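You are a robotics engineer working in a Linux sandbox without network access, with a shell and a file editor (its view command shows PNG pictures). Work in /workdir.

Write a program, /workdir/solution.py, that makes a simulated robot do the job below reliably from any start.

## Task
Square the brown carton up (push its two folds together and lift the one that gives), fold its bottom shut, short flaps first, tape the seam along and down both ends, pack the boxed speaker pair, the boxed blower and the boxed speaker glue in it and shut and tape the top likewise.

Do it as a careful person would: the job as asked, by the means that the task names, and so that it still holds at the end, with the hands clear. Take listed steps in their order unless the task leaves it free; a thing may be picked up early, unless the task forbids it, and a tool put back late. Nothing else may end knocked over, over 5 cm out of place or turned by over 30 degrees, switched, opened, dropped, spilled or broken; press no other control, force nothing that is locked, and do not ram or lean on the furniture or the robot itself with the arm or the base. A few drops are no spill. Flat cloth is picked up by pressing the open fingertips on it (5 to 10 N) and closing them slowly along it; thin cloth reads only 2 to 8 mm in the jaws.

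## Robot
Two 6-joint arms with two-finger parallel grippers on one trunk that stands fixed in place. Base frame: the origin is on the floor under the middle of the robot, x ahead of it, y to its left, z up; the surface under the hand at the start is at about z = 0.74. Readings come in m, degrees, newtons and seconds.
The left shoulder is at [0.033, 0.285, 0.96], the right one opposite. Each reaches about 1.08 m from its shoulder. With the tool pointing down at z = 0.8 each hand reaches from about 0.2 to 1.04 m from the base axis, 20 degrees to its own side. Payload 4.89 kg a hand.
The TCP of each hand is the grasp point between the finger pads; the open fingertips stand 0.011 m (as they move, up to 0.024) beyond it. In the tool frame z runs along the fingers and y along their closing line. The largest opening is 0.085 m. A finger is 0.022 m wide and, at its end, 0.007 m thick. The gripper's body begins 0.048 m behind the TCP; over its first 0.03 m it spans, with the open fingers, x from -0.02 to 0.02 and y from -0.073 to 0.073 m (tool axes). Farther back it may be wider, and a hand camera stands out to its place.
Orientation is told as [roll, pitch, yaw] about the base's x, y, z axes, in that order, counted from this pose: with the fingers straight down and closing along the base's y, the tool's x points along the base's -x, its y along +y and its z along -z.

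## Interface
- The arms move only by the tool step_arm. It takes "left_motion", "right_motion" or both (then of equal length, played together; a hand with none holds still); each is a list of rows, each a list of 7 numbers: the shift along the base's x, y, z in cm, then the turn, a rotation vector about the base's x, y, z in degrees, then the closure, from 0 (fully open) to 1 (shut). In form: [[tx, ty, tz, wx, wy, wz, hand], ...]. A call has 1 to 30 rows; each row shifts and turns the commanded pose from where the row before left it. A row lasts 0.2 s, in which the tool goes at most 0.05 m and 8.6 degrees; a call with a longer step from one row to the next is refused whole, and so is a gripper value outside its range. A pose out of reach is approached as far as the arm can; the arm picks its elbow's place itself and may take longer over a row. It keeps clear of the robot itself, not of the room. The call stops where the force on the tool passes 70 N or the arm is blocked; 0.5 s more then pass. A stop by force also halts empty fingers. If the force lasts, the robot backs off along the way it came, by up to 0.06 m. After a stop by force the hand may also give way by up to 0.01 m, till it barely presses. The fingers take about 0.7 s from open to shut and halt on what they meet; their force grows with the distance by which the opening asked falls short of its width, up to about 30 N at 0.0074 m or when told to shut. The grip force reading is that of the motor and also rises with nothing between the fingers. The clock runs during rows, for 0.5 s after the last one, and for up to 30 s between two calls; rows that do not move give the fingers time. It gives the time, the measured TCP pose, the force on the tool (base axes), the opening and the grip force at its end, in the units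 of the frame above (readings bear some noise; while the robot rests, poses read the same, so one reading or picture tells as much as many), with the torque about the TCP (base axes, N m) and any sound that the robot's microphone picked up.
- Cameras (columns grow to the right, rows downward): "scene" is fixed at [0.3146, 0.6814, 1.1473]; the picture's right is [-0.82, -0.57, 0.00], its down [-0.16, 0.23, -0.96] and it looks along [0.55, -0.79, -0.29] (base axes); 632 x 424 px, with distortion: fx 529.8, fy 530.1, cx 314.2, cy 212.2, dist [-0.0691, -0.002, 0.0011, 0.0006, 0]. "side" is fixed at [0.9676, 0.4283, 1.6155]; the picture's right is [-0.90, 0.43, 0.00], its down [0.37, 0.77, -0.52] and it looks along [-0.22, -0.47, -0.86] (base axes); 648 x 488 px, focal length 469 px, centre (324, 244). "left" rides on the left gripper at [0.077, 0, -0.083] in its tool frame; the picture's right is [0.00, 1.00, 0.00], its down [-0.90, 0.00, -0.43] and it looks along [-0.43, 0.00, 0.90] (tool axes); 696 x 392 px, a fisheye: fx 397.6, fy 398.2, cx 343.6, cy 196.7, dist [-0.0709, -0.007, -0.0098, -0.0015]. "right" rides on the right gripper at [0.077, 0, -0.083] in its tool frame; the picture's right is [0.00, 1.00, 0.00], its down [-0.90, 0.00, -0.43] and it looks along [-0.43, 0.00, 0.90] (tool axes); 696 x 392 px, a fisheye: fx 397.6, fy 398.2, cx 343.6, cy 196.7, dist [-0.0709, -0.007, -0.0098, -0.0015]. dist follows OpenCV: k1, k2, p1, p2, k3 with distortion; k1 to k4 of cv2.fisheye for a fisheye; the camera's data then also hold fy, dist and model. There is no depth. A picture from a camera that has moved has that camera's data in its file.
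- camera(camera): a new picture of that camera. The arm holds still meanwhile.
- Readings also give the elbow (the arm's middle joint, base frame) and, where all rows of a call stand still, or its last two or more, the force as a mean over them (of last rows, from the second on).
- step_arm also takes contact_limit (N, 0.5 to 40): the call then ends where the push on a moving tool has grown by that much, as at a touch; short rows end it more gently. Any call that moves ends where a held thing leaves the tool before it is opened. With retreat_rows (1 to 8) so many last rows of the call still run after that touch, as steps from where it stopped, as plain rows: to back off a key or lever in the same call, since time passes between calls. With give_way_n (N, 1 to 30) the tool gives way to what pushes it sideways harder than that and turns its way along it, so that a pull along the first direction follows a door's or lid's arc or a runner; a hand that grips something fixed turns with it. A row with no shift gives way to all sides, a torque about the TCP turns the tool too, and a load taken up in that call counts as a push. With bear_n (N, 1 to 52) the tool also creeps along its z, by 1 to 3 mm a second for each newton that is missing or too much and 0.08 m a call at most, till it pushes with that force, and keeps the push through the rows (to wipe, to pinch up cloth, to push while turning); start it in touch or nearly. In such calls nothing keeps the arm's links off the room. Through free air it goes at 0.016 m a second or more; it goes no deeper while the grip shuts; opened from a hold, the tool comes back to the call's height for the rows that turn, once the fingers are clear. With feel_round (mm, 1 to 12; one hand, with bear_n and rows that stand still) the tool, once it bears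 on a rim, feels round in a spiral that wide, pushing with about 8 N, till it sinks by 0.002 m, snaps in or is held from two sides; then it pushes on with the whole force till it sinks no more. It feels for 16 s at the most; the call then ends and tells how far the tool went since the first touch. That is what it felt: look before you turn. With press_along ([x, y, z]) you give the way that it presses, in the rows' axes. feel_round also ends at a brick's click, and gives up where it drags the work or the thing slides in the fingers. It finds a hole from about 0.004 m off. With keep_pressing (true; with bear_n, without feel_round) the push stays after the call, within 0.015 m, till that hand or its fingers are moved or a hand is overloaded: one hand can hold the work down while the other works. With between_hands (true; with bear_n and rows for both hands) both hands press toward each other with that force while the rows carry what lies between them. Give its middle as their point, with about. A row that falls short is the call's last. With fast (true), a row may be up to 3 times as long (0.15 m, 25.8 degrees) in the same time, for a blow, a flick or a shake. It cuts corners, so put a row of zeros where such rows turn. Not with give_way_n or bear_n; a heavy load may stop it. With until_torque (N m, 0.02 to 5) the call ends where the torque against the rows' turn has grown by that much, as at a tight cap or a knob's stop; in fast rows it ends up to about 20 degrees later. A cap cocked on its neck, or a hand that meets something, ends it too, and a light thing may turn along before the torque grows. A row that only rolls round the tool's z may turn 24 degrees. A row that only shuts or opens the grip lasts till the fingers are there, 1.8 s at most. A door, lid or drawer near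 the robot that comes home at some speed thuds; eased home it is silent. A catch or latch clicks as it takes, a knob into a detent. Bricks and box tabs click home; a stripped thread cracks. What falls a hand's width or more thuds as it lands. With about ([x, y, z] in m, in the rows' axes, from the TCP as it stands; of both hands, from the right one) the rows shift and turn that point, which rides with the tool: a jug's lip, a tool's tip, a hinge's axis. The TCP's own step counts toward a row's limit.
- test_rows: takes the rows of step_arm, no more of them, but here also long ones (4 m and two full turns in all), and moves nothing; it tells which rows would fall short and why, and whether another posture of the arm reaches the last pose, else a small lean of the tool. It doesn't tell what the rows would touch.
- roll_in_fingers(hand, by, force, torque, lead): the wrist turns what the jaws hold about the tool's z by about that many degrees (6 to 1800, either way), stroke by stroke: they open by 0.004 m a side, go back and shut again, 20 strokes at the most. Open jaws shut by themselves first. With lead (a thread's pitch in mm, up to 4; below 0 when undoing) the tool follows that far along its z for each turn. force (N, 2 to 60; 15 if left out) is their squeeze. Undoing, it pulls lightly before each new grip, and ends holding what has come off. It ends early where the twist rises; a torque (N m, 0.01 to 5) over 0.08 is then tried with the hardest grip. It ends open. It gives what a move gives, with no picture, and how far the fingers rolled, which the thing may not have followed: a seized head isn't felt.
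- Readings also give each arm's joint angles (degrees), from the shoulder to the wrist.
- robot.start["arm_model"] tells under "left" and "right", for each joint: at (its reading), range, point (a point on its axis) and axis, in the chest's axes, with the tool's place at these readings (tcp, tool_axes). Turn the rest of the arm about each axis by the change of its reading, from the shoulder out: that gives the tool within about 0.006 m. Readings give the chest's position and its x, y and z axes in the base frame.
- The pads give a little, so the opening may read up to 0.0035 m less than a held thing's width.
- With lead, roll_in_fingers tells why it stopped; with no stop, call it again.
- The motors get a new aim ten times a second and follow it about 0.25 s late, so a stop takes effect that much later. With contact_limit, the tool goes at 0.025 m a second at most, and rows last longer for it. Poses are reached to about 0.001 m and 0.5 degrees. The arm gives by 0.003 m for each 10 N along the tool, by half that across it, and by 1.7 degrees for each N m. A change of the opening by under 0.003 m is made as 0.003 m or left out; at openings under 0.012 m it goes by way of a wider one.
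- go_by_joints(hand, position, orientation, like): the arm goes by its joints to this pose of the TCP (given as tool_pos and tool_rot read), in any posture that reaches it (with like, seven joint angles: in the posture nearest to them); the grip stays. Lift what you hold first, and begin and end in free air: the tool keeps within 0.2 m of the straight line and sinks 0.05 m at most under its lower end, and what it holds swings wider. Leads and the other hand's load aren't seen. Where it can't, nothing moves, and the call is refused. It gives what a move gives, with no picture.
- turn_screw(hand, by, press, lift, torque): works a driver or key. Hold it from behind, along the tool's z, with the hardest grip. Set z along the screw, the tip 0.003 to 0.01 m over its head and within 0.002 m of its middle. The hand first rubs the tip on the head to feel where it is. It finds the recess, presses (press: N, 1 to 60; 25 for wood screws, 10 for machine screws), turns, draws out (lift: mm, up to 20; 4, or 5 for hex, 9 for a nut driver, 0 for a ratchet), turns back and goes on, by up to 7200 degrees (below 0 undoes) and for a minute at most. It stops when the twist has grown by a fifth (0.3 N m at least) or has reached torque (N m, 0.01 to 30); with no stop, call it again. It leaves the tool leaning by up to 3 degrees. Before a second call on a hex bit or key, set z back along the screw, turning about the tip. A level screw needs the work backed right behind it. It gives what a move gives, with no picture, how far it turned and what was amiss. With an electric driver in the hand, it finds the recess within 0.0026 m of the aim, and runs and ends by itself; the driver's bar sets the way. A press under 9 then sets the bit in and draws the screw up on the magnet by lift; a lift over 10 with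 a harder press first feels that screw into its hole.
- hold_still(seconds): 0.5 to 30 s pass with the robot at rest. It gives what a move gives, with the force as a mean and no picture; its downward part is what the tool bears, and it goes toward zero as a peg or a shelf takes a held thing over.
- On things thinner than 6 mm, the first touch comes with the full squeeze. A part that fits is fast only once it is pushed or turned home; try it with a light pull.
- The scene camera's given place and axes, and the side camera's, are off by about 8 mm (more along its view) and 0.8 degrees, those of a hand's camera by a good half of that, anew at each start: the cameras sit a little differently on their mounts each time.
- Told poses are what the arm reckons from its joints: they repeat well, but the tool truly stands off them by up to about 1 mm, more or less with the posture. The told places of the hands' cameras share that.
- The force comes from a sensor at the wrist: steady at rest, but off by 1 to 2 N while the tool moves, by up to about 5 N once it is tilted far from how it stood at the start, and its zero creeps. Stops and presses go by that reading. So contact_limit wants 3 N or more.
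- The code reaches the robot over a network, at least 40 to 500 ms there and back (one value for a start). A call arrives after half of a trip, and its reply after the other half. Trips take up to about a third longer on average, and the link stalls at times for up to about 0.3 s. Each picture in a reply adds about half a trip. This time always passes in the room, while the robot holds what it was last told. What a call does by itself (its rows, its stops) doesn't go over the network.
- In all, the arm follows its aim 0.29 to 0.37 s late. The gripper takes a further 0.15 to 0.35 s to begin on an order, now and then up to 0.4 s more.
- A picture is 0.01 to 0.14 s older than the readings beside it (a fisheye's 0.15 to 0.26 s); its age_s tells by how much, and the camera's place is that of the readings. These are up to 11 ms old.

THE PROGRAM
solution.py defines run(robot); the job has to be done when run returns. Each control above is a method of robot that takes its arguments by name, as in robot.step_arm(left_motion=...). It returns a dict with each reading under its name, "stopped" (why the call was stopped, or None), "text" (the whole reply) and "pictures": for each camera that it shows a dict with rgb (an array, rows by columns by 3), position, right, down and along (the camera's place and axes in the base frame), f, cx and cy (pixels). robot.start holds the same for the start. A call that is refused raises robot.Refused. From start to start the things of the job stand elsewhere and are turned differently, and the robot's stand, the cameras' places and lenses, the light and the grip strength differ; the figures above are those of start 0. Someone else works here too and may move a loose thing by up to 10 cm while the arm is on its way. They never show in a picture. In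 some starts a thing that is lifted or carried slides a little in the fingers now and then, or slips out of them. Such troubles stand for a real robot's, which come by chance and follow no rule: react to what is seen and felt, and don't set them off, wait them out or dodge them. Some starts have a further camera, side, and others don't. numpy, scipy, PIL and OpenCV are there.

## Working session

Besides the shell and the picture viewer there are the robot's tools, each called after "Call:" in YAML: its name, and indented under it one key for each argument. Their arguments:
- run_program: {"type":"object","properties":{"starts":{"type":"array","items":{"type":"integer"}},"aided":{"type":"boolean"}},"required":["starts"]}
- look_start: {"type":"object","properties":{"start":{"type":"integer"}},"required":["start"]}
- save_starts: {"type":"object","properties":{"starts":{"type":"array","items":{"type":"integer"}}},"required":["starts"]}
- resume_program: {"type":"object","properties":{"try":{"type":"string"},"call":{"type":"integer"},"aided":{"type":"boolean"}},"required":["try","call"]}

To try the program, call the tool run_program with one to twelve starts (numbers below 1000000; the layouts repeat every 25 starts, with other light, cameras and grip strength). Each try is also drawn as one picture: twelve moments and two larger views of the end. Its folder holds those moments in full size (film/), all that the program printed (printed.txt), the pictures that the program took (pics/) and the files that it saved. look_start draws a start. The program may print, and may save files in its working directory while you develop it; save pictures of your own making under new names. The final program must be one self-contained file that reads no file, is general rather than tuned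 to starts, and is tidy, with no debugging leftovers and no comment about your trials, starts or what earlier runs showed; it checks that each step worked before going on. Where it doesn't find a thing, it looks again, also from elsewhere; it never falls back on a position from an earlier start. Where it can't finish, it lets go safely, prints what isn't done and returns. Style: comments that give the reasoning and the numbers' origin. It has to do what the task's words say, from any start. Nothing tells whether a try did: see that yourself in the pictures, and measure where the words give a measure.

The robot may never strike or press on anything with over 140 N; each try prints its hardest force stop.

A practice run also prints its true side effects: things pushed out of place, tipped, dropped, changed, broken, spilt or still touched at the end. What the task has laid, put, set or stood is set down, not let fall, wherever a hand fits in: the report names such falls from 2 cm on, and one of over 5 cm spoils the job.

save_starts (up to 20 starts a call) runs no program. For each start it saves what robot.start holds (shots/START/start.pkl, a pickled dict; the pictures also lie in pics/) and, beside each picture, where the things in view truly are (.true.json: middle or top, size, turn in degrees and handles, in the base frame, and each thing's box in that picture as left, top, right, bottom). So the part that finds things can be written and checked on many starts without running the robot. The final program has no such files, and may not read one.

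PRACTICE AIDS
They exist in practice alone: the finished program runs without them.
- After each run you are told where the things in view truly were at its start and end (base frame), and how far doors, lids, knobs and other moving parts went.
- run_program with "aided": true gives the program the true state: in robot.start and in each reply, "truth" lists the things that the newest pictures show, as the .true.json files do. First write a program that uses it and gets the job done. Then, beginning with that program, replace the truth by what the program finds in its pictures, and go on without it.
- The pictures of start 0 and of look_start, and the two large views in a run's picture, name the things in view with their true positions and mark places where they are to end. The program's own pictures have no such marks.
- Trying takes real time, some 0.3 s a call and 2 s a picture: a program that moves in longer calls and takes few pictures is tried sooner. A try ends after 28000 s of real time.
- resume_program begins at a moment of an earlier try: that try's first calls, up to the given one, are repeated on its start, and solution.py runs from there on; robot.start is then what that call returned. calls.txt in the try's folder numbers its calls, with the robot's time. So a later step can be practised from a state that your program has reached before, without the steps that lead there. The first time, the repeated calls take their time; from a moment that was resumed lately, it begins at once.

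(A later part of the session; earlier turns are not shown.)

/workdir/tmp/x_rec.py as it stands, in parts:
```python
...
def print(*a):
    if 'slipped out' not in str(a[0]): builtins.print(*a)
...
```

Call:
run_program:
  starts: [121,116,112,115]
  aided: true

```text
start 121: the program ran to its end; ended at 1438 s after 660 calls; force stops 0; side effects: none; picture: runs/087_start121/film.png
truly, at the start (base frame, m): brown carton middle [0.829, -0.166, 0.742], turned -55.0 degrees; boxed speaker pair middle [0.808, 0.145, 0.755], turned -150.0 degrees; brown carton inside top [0.793, -0.192, 0.818], turned -55.0 degrees; boxed blower middle [0.708, 0.002, 0.755], turned 77.0 degrees; boxed speaker glue middle [0.524, 0.042, 0.758], turned 149.0 degrees; brown carton left bottom flap middle [0.74, -0.187, 0.748], turned to 0.0 degrees (shut 90.0, open 0.0); brown carton front bottom flap middle [0.757, -0.218, 0.742], turned to 0.0 degrees (shut 90.0, open 0.0)
truly, at the end (base frame, m): brown carton middle [0.674, -0.139, 0.792], turned 157.0 degrees; boxed speaker pair middle [0.72, -0.075, 0.762], turned 157.0 degrees; brown carton inside top [0.705, -0.068, 0.748], turned 157.0 degrees; boxed blower middle [0.704, -0.068, 0.792], turned 157.0 degrees; boxed speaker glue middle [0.77, -0.095, 0.795], turned 157.0 degrees; brown carton right top flap middle [0.635, -0.037, 0.839], turned to 90.1 degrees (shut 90.0, open 0.0); brown carton right wall middle [0.599, -0.023, 0.792], turned to 87.5 degrees (shut 90.0, open 0.0); brown carton back top flap middle [0.714, -0.03, 0.843], turned to 90.3 degrees (shut 90.0, open 0.0); brown carton front top flap middle [0.69, -0.104, 0.843], turned to 90.1 degrees (shut 90.0, open 0.0); brown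 carton back wall middle [0.729, 0.005, 0.792], turned to 92.5 degrees (shut 90.0, open 0.0); brown carton left top flap middle [0.769, -0.097, 0.839], turned to 90.0 degrees (shut 90.0, open 0.0); brown carton back bottom flap middle [0.714, -0.03, 0.742], turned to 90.0 degrees (shut 90.0, open 0.0); brown carton front bottom flap middle [0.69, -0.104, 0.742], turned to 90.0 degrees (shut 90.0, open 0.0); brown carton left wall middle [0.805, -0.111, 0.792], turned to 87.5 degrees (shut 90.0, open 0.0); brown carton left bottom flap middle [0.769, -0.097, 0.745], turned to 89.7 degrees (shut 90.0, open 0.0)
truly, parts that move: brown carton left bottom flap turns from 90 (shut) to 0 (open) degrees: 0 at the start, 0 to 163.6 on the way, 89.7 at the end; brown carton front bottom flap turns from 90 (shut) to 0 (open) degrees: 0 at the start, -1.5 to 90.3 on the way, 90 at the end; brown carton back bottom flap turns from 90 (shut) to 0 (open) degrees: 0 at the start, -1 to 90.4 on the way, 90 at the end; brown carton back wall turns from 90 (shut) to 0 (open) degrees: 178 at the start, 45 to 178 on the way, 92.5 at the end; brown carton left wall turns from 90 (shut) to 0 (open) degrees: 2 at the start, 2 to 135 on the way, 87.5 at the end; brown carton left top flap turns from 90 (shut) to 0 (open) degrees: 0 at the start, 0 to 96.6 on the way, 90 at the end; brown carton front top flap turns from 90 (shut) to 0 (open) degrees: 0 at the start, 0 to 90.3 on the way, 90.1 at the end; brown carton back top flap turns from 90 (shut) to 0 (open) degrees: 0 at the start, 0 to 90.3 on the way, 90.3 at the end
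[33] gun 1.24 -0.40 h49 r-0 p-0 n 11
[33] table (44 0.300 -0.150) C (0.766 -0.078 35.6) G (1.236 -0.397 48.8)
[233] gun 1.18 -0.44 h29 r-0 p-0 n 3
[258] grip tape gun (-0.054 -0.018 0.026 41.4) was (-0.054 -0.018 0.028 33) true (-0.056 -0.017 0.027 42.0)
[353] find (upended (0.694 -0.054 -18.9) 87.6 (-5.0 84.7 87.7 89.9)) n 4 OFF (0.345 -0.196 0.143) STATE 87.5 (90.1 90.0 90.3 90.9)
[558] grip tape gun (-0.055 -0.018 0.025 40.5) was (-0.054 -0.018 0.028 33) true (-0.056 -0.017 0.026 40.7)
[623] at run_tape:1836 tape_seam:1567 roll:1507 C[0.67,-0.138,0.792] y157 t90 a88 b90/90/90/90 t90/90/90/90
Trouble: the tape has parted too soon
[660] 0@0 1@33 2@90 3@140 4@165 5@173 6@210 7@361 8@394 9@476 10@484 11@523 DONE t=1438 C[0.674,-0.139,0.792] y157 t90 a88 b90/90/90/90 t90/90/90/90

start 116: the program ran to its end; ended at 1465 s after 698 calls; force stops 0; side effects: none; picture: runs/087_start116/film.png
truly, at the start (base frame, m): brown carton middle [0.837, -0.169, 0.742], turned -71.0 degrees; boxed speaker pair middle [0.901, 0.224, 0.755], turned -165.0 degrees; brown carton inside top [0.795, -0.183, 0.818], turned -71.0 degrees; boxed blower middle [0.92, 0.055, 0.755], turned 114.0 degrees; boxed speaker glue middle [0.721, 0.075, 0.758], turned -150.0 degrees; brown carton back bottom flap middle [0.802, -0.34, 0.751], turned to 0.0 degrees (shut 90.0, open 0.0); brown carton front bottom flap middle [0.753, -0.198, 0.742], turned to 0.0 degrees (shut 90.0, open 0.0); brown carton left bottom flap middle [0.745, -0.163, 0.748], turned to 0.0 degrees (shut 90.0, open 0.0); brown carton back wall middle [0.886, -0.311, 0.751], turned to 178.0 degrees (shut 90.0, open 0.0); red tape gun middle [0.848, -0.556, 0.769], turned 10.0 degrees; brown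 carton left wall middle [0.826, -0.136, 0.748], turned to 2.0 degrees (shut 90.0, open 0.0)
truly, at the end (base frame, m): brown carton middle [0.704, -0.136, 0.792], turned 157.0 degrees; boxed speaker pair middle [0.75, -0.072, 0.762], turned 157.0 degrees; brown carton inside top [0.735, -0.065, 0.748], turned 157.0 degrees; boxed blower middle [0.734, -0.066, 0.792], turned 157.0 degrees; boxed speaker glue middle [0.799, -0.093, 0.795], turned -113.0 degrees; brown carton right top flap middle [0.664, -0.034, 0.837], turned to 93.5 degrees (shut 90.0, open 0.0); brown carton right wall middle [0.629, -0.02, 0.792], turned to 87.5 degrees (shut 90.0, open 0.0); brown carton back top flap middle [0.744, -0.027, 0.843], turned to 90.3 degrees (shut 90.0, open 0.0); brown carton front top flap middle [0.719, -0.101, 0.843], turned to 90.2 degrees (shut 90.0, open 0.0); brown carton back wall middle [0.759, 0.008, 0.792], turned to 92.5 degrees (shut 90.0, open 0.0); brown carton left top flap middle [0.799, -0.094, 0.839], turned to 90.0 degrees (shut 90.0, open 0.0); brown carton back bottom flap middle [0.744, -0.027, 0.742], turned to 90.0 degrees (shut 90.0, open 0.0); brown carton front bottom flap middle [0.719, -0.101, 0.742], turned to 90.0 degrees (shut 90.0, open 0.0); brown carton left wall middle [0.835, -0.108, 0.792], turned to 87.5 degrees (shut 90.0, open 0.0); brown carton left bottom flap middle [0.799, -0.094, 0.745], turned to 89.7 degrees (shut 90.0, open 0.0); red tape gun middle [0.848, -0.558, 0.769], turned 11.0 degrees
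truly, parts that move: brown carton back bottom flap turns from 90 (shut) to 0 (open) degrees: 0 at the start, -0.4 to 90.5 on the way, 90 at the end; brown carton front bottom flap turns from 90 (shut) to 0 (open) degrees: 0 at the start, 0 to 90.3 on the way, 90 at the end; brown carton left bottom flap turns from 90 (shut) to 0 (open) degrees: 0 at the start, 0 to 163.4 on the way, 89.7 at the end; brown carton back wall turns from 90 (shut) to 0 (open) degrees: 178 at the start, 45 to 178 on the way, 92.5 at the end; brown carton left wall turns from 90 (shut) to 0 (open) degrees: 2 at the start, 2 to 135 on the way, 87.5 at the end; brown carton left top flap turns from 90 (shut) to 0 (open) degrees: 0 at the start, 0 to 96.5 on the way, 90 at the end; brown carton front top flap turns from 90 (shut) to 0 (open) degrees: 0 at the start, -0.1 to 90.3 on the way, 90.2 at the end; brown carton back top flap turns from 90 (shut) to 0 (open) degrees: 0 at the start, 0 to 90.4 on the way, 90.3 at the end
[22] table (0 0.640 0.440) C (0.801 -0.065 19.1) G (0.848 -0.555 10.7)
[197] grip tape gun (-0.056 -0.018 0.027 41.1) was (-0.054 -0.018 0.028 33) true (-0.057 -0.017 0.026 41.2)
[239] at run_tape:1836 tape_seam:1551 roll:1507 C[0.702,-0.126,0.866] y-18 t90 a88 b90/90/90/92 t2/0/2/-0
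Trouble: the tape has parted too soon
No tape yet on the seam and the near end
[270] grip tape gun (-0.056 -0.018 0.027 37.8) was (-0.054 -0.018 0.028 33) true (-0.056 -0.018 0.027 38.2)
[524] grip tape gun (-0.056 -0.018 0.027 39.0) was (-0.054 -0.018 0.028 33) true (-0.056 -0.017 0.026 39.3)
[557] at run_tape:1836 tape_seam:1527 roll:1509 C[0.706,-0.137,0.792] y157 t90 a88 b90/90/90/90 t90/90/90/94
Trouble: the right hand found nothing to press on
[578] gun 0.95 -0.53 h10 r0 p0 n 9
No tape yet on the seam and the near end and the far end
[608] grip tape gun (-0.055 -0.017 0.027 37.5) was (-0.054 -0.018 0.028 33) true (-0.056 -0.018 0.026 37.8)
[698] 0@0 1@22 2@80 3@118 4@143 5@151 6@186 7@355 8@388 9@470 10@478 11@513 DONE t=1465 C[0.704,-0.136,0.792] y157 t90 a88 b90/90/90/90 t90/90/90/94

start 112: the program ran to its end; ended at 1299 s after 666 calls; force stops 0; side effects: none; picture: runs/087_start112/film.png
truly, at the start (base frame, m): brown carton middle [0.808, -0.202, 0.742], turned -79.0 degrees; boxed speaker pair middle [0.749, -0.03, 0.755], turned 180.0 degrees; brown carton inside top [0.764, -0.21, 0.818], turned -79.0 degrees; boxed blower middle [0.903, 0.062, 0.755], turned -156.0 degrees; boxed speaker glue middle [0.869, -0.039, 0.758], turned -95.0 degrees; brown carton back bottom flap middle [0.748, -0.366, 0.751], turned to 0.0 degrees (shut 90.0, open 0.0); brown carton right bottom flap middle [0.759, -0.4, 0.744], turned to -0.0 degrees (shut 90.0, open 0.0); brown carton front bottom flap middle [0.721, -0.219, 0.742], turned to 0.0 degrees (shut 90.0, open 0.0); brown carton left bottom flap middle [0.718, -0.183, 0.748], turned to 0.0 degrees (shut 90.0, open 0.0); brown carton back wall middle [0.836, -0.349, 0.751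], turned to 178.0 degrees (shut 90.0, open 0.0); brown carton right wall middle [0.842, -0.384, 0.744], turned to 2.0 degrees (shut 90.0, open 0.0); brown carton left wall middle [0.801, -0.168, 0.748], turned to 2.0 degrees (shut 90.0, open 0.0); brown carton back top flap middle [0.923, -0.333, 0.751], turned to 0.0 degrees (shut 90.0, open 0.0); brown carton right top flap middle [0.926, -0.368, 0.744], turned to -0.0 degrees (shut 90.0, open 0.0); brown carton front top flap middle [0.895, -0.186, 0.742], turned to 0.0 degrees (shut 90.0, open 0.0); brown carton left top flap middle [0.885, -0.152, 0.748], turned to 0.0 degrees (shut 90.0, open 0.0)
truly, at the end (base frame, m): brown carton middle [0.705, -0.135, 0.792], turned 157.0 degrees; boxed speaker pair middle [0.748, -0.071, 0.762], turned 157.0 degrees; brown carton inside top [0.735, -0.065, 0.748], turned 157.0 degrees; boxed blower middle [0.735, -0.067, 0.792], turned 156.0 degrees; boxed speaker glue middle [0.799, -0.093, 0.795], turned -113.0 degrees; brown carton right top flap middle [0.665, -0.033, 0.839], turned to 90.8 degrees (shut 90.0, open 0.0); brown carton right wall middle [0.629, -0.019, 0.792], turned to 87.5 degrees (shut 90.0, open 0.0); brown carton back top flap middle [0.744, -0.027, 0.843], turned to 90.3 degrees (shut 90.0, open 0.0); brown carton front top flap middle [0.72, -0.1, 0.843], turned to 90.2 degrees (shut 90.0, open 0.0); brown carton back wall middle [0.759, 0.008, 0.792], turned to 92.5 degrees (shut 90.0, open 0.0); brown carton right bottom flap middle [0.665, -0.033, 0.745], turned to 89.7 degrees (shut 90.0, open 0.0); brown carton left top flap middle [0.799, -0.094, 0.839], turned to 90.0 degrees (shut 90.0, open 0.0); brown carton back bottom flap middle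 [0.744, -0.027, 0.742], turned to 90.0 degrees (shut 90.0, open 0.0); brown carton front bottom flap middle [0.72, -0.1, 0.742], turned to 90.0 degrees (shut 90.0, open 0.0); brown carton left wall middle [0.835, -0.108, 0.792], turned to 87.5 degrees (shut 90.0, open 0.0); brown carton left bottom flap middle [0.799, -0.094, 0.745], turned to 89.7 degrees (shut 90.0, open 0.0)
truly, parts that move: brown carton back bottom flap turns from 90 (shut) to 0 (open) degrees: 0 at the start, -1 to 90.4 on the way, 90 at the end; brown carton right bottom flap turns from 90 (shut) to 0 (open) degrees: -0 at the start, -0 to 98 on the way, 89.7 at the end; brown carton front bottom flap turns from 90 (shut) to 0 (open) degrees: 0 at the start, -1.5 to 90.3 on the way, 90 at the end; brown carton left bottom flap turns from 90 (shut) to 0 (open) degrees: 0 at the start, 0 to 163.5 on the way, 89.7 at the end; brown carton back wall turns from 90 (shut) to 0 (open) degrees: 178 at the start, 45 to 178 on the way, 92.5 at the end; brown carton right wall turns from 90 (shut) to 0 (open) degrees: 2 at the start, 2 to 135 on the way, 87.5 at the end; brown carton left wall turns from 90 (shut) to 0 (open) degrees: 2 at the start, 2 to 135 on the way, 87.5 at the end; brown carton back top flap turns from 90 (shut) to 0 (open) degrees: 0 at the start, 0 to 90.4 on the way, 90.3 at the end
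[22] table (0 0.640 0.330) C (0.787 -0.096 10.7) G (0.866 -0.592 27.8)
[43] find (speaker pair (0.754 0.252 198.1) False False) n 3 GUESS (0.750 0.270 179.6)
[198] grip tape gun (-0.056 -0.018 0.027 44.3) was (-0.054 -0.018 0.028 33) true (-0.057 -0.018 0.028 44.3)
[217] at run_tape:1836 tape_seam:1521 move:229 C[0.704,-0.126,0.866] y-18 t90 a87 b86/90/87/91 t2/0/1/-0
Trouble: what the right hand held has slipped out
[240] gun 0.96 -0.37 h-184 r180 p-4 n 17
[257] gun 0.83 -0.49 h-183 r180 p-4 n 6
[263] at move_gun:1871 right_gun:1432 move:229 C[0.699,-0.126,0.866] y-17 t90 a88 b53/89/53/91 t2/0/1/-0
Trouble: what the right hand held has slipped out
[278] gun 0.92 -0.52 h-9 r-0 p-0 n 9
No tape yet on the seam and the near end and the far end
[308] grip tape gun (-0.055 -0.018 0.024 40.6) was (-0.054 -0.018 0.028 33) true (-0.057 -0.017 0.025 41.0)
[504] grip speaker glue (-0.005 -0.000 0.036 14.6) was (-0.005 0.000 0.031 15)
[576] grip tape gun (-0.055 -0.018 0.025 42.1) was (-0.054 -0.018 0.028 33) true (-0.057 -0.018 0.026 42.2)
[666] 0@0 1@22 2@81 3@120 4@144 5@152 6@187 7@405 8@438 9@520 10@528 11@565 DONE t=1299 C[0.705,-0.135,0.792] y157 t90 a88 b90/90/90/90 t90/90/90/91

start 115: the program ran to its end; ended at 1284 s after 679 calls; force stops 0; side effects: none; picture: runs/087_start115/film.png
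truly, at the start (base frame, m): brown carton middle [0.806, -0.23, 0.742], turned -70.0 degrees; boxed speaker pair middle [0.879, 0.196, 0.755], turned -34.0 degrees; brown carton inside top [0.764, -0.245, 0.818], turned -70.0 degrees; boxed blower middle [0.714, 0.029, 0.755], turned -89.0 degrees; boxed speaker glue middle [0.866, 0.059, 0.758], turned -107.0 degrees; brown carton back bottom flap middle [0.773, -0.401, 0.751], turned to 0.0 degrees (shut 90.0, open 0.0); brown carton right bottom flap middle [0.788, -0.433, 0.744], turned to -0.0 degrees (shut 90.0, open 0.0); brown carton front bottom flap middle [0.722, -0.26, 0.742], turned to 0.0 degrees (shut 90.0, open 0.0); brown carton left bottom flap middle [0.714, -0.225, 0.748], turned to 0.0 degrees (shut 90.0, open 0.0); brown carton back wall middle [0.856, -0.371, 0.751], turned to 178.0 degrees (shut 90.0, open 0.0); brown carton left wall middle [0.794, -0.197, 0.748], turned to 2.0 degrees (shut 90.0, open 0.0); red tape gun middle [0.869, -0.578, 0.769], turned 12.0 degrees; brown carton back top flap middle [0.94, -0.341, 0.751], turned to 0.0 degrees (shut 90.0, open 0.0)
truly, at the end (base frame, m): brown carton middle [0.711, -0.137, 0.792], turned 156.0 degrees; boxed speaker pair middle [0.759, -0.072, 0.762], turned -24.0 degrees; brown carton inside top [0.741, -0.067, 0.748], turned 156.0 degrees; boxed blower middle [0.744, -0.066, 0.792], turned -24.0 degrees; boxed speaker glue middle [0.808, -0.093, 0.795], turned -114.0 degrees; brown carton right top flap middle [0.671, -0.034, 0.839], turned to 90.0 degrees (shut 90.0, open 0.0); brown carton right wall middle [0.636, -0.02, 0.792], turned to 87.4 degrees (shut 90.0, open 0.0); brown carton back top flap middle [0.751,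 -0.029, 0.843], turned to 90.3 degrees (shut 90.0, open 0.0); brown carton front top flap middle [0.726, -0.102, 0.843], turned to 90.1 degrees (shut 90.0, open 0.0); brown carton back wall middle [0.766, 0.006, 0.792], turned to 92.6 degrees (shut 90.0, open 0.0); brown carton left top flap middle [0.805, -0.096, 0.839], turned to 90.0 degrees (shut 90.0, open 0.0); brown carton back bottom flap middle [0.751, -0.029, 0.742], turned to 90.0 degrees (shut 90.0, open 0.0); brown carton front bottom flap middle [0.726, -0.102, 0.742], turned to 90.0 degrees (shut 90.0, open 0.0); brown carton left wall middle [0.841, -0.11, 0.792], turned to 87.4 degrees (shut 90.0, open 0.0); brown carton left bottom flap middle [0.805, -0.096, 0.745], turned to 89.7 degrees (shut 90.0, open 0.0)
truly, parts that move: brown carton back bottom flap turns from 90 (shut) to 0 (open) degrees: 0 at the start, -0.8 to 90.5 on the way, 90 at the end; brown carton right bottom flap turns from 90 (shut) to 0 (open) degrees: -0 at the start, -0 to 98.1 on the way, 89.7 at the end; brown carton front bottom flap turns from 90 (shut) to 0 (open) degrees: 0 at the start, -1.5 to 90.3 on the way, 90 at the end; brown carton left bottom flap turns from 90 (shut) to 0 (open) degrees: 0 at the start, 0 to 165.3 on the way, 89.7 at the end; brown carton back wall turns from 90 (shut) to 0 (open) degrees: 178 at the start, 45 to 178 on the way, 92.6 at the end; brown carton left wall turns from 90 (shut) to 0 (open) degrees: 2 at the start, 2 to 135 on the way, 87.4 at the end; brown carton back top flap turns from 90 (shut) to 0 (open) degrees: 0 at the start, 0 to 90.3 on the way, 90.3 at the end; brown carton left top flap turns from 90 (shut) to 0 (open) degrees: 0 at the start, 0 to 96.3 on the way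, 90 at the end
[22] table (0 0.640 0.390) C (0.769 -0.125 19.9) G (0.870 -0.575 12.5)
[208] grip tape gun (-0.055 -0.018 0.026 40.8) was (-0.054 -0.018 0.028 33) true (-0.055 -0.018 0.026 40.5)
[227] at run_tape:1836 tape_seam:1521 move:229 C[0.702,-0.125,0.866] y-19 t90 a87 b86/90/86/92 t1/0/2/1
Trouble: what the right hand held has slipped out
[250] gun 0.87 -0.16 h-124 r0 p-0 n 17
No tape yet on the seam and the near end and the far end
[297] grip tape gun (-0.054 -0.018 0.026 40.8) was (-0.054 -0.018 0.028 33) true (-0.054 -0.017 0.026 40.7)
[483] at stow:1927 pick_box:1356 shift:254 C[0.71,-0.131,0.792] y157 t90 a88 b90/90/90/90 t0/0/1/1
Trouble: what the left hand held has slipped out
[577] grip tape gun (-0.054 -0.018 0.026 41.1) was (-0.054 -0.018 0.028 33) true (-0.054 -0.017 0.026 41.0)
[645] at run_tape:1836 tape_seam:1567 roll:1507 C[0.706,-0.136,0.792] y156 t90 a87 b90/90/90/90 t90/90/90/90
Trouble: the tape has parted too soon
[660] gun 0.89 -0.56 h14 r0 p0 n 3 OFF (0.806 3.5 -0.171)
[679] 0@0 1@22 2@79 3@129 4@154 5@162 6@197 7@386 8@421 9@522 10@530 11@566 DONE t=1284 C[0.711,-0.137,0.792] y156 t90 a87 b90/90/90/90 t90/90/90/90
```

```bash
cd /workdir && cat src/[a-y]_*.py > solution.py && cp solution.py dev/final_v2.py && wc solution.py && python -c "import ast,sys; ast.parse(open('solution.py').read()); print('ok')" && (python -m pyflakes solution.py 2>&1 | head -20); awk 'length>120' solution.py | wc -l; grep -n -i -E "truth|trial|start [0-9]|run [0-9]|debug|open\(|pickle|imwrite|TODO" solution.py | head -30; ls runs | tail -8
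```

```text
 1950 11914 95995 solution.py
ok
python3.13: No module named pyflakes
0
084_start120
084_start121
085_start116
086_start116
087_start112
087_start115
087_start116
087_start121
```

```bash
cd /workdir && cat tmp/tp2.py; python tmp/tp2.py tmp/m1.png runs/087_* ; ls -la tmp/m1.png
```

```text
import sys, glob, os, re, cv2, numpy as np, json
# montage of the tape check pictures, found by camera pose (the left one looks from the near side, the right from the far)
def checks(d):
    nums=sorted((int(os.path.basename(p).split('_')[0]),os.path.basename(p)) for p in glob.glob(d+'/pics/*.png'))
    out=[]
    for (a,na),(b,nb) in zip(nums,nums[1:]):
        if 'left' in na and 'right' in nb and b==a+1:
            ja=json.load(open(d+'/pics/'+na[:-4]+'.json')); jb=json.load(open(d+'/pics/'+nb[:-4]+'.json'))
            if jb['along'][0]<-0.1 and jb['along'][2]>-0.6 and jb['position'][0]>0.75 and a>200 and ja['position'][0]<0.6: out.append((na,nb))
    return out
rows=[]
for d in sys.argv[2:]:
    c=checks(d); print(d,c)
    ims=[]
    for g in c:
        for n,x0 in zip(g,(170,250)):
            im=cv2.imread(d+'/pics/'+n)[0:320,x0:x0+340].copy()
            cv2.putText(im,d.split('start')[-1]+' '+n[:-4],(5,312),0,0.55,(0,0,255),2)
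            ims.append(im)
    for i in range(0,len(ims),4):
        r=ims[i:i+4]; r+= [np.zeros_like(ims[0])]*(4-len(r))
        rows.append(np.hstack(r))
cv2.imwrite(sys.argv[1],np.vstack(rows))
runs/087_start112 [('339_left.png', '340_right.png'), ('452_left.png', '453_right.png'), ('722_left.png', '723_right.png')]
runs/087_start115 [('328_left.png', '329_right.png'), ('433_left.png', '434_right.png'), ('737_left.png', '738_right.png')]
runs/087_start116 [('299_left.png', '300_right.png'), ('401_left.png', '402_right.png'), ('653_left.png', '654_right.png'), ('757_left.png', '758_right.png')]
runs/087_start121 [('408_left.png', '409_right.png'), ('719_left.png', '720_right.png')]
-rw-r--r-- 1 agent agent 3517301 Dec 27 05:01 tmp/m1.png
```

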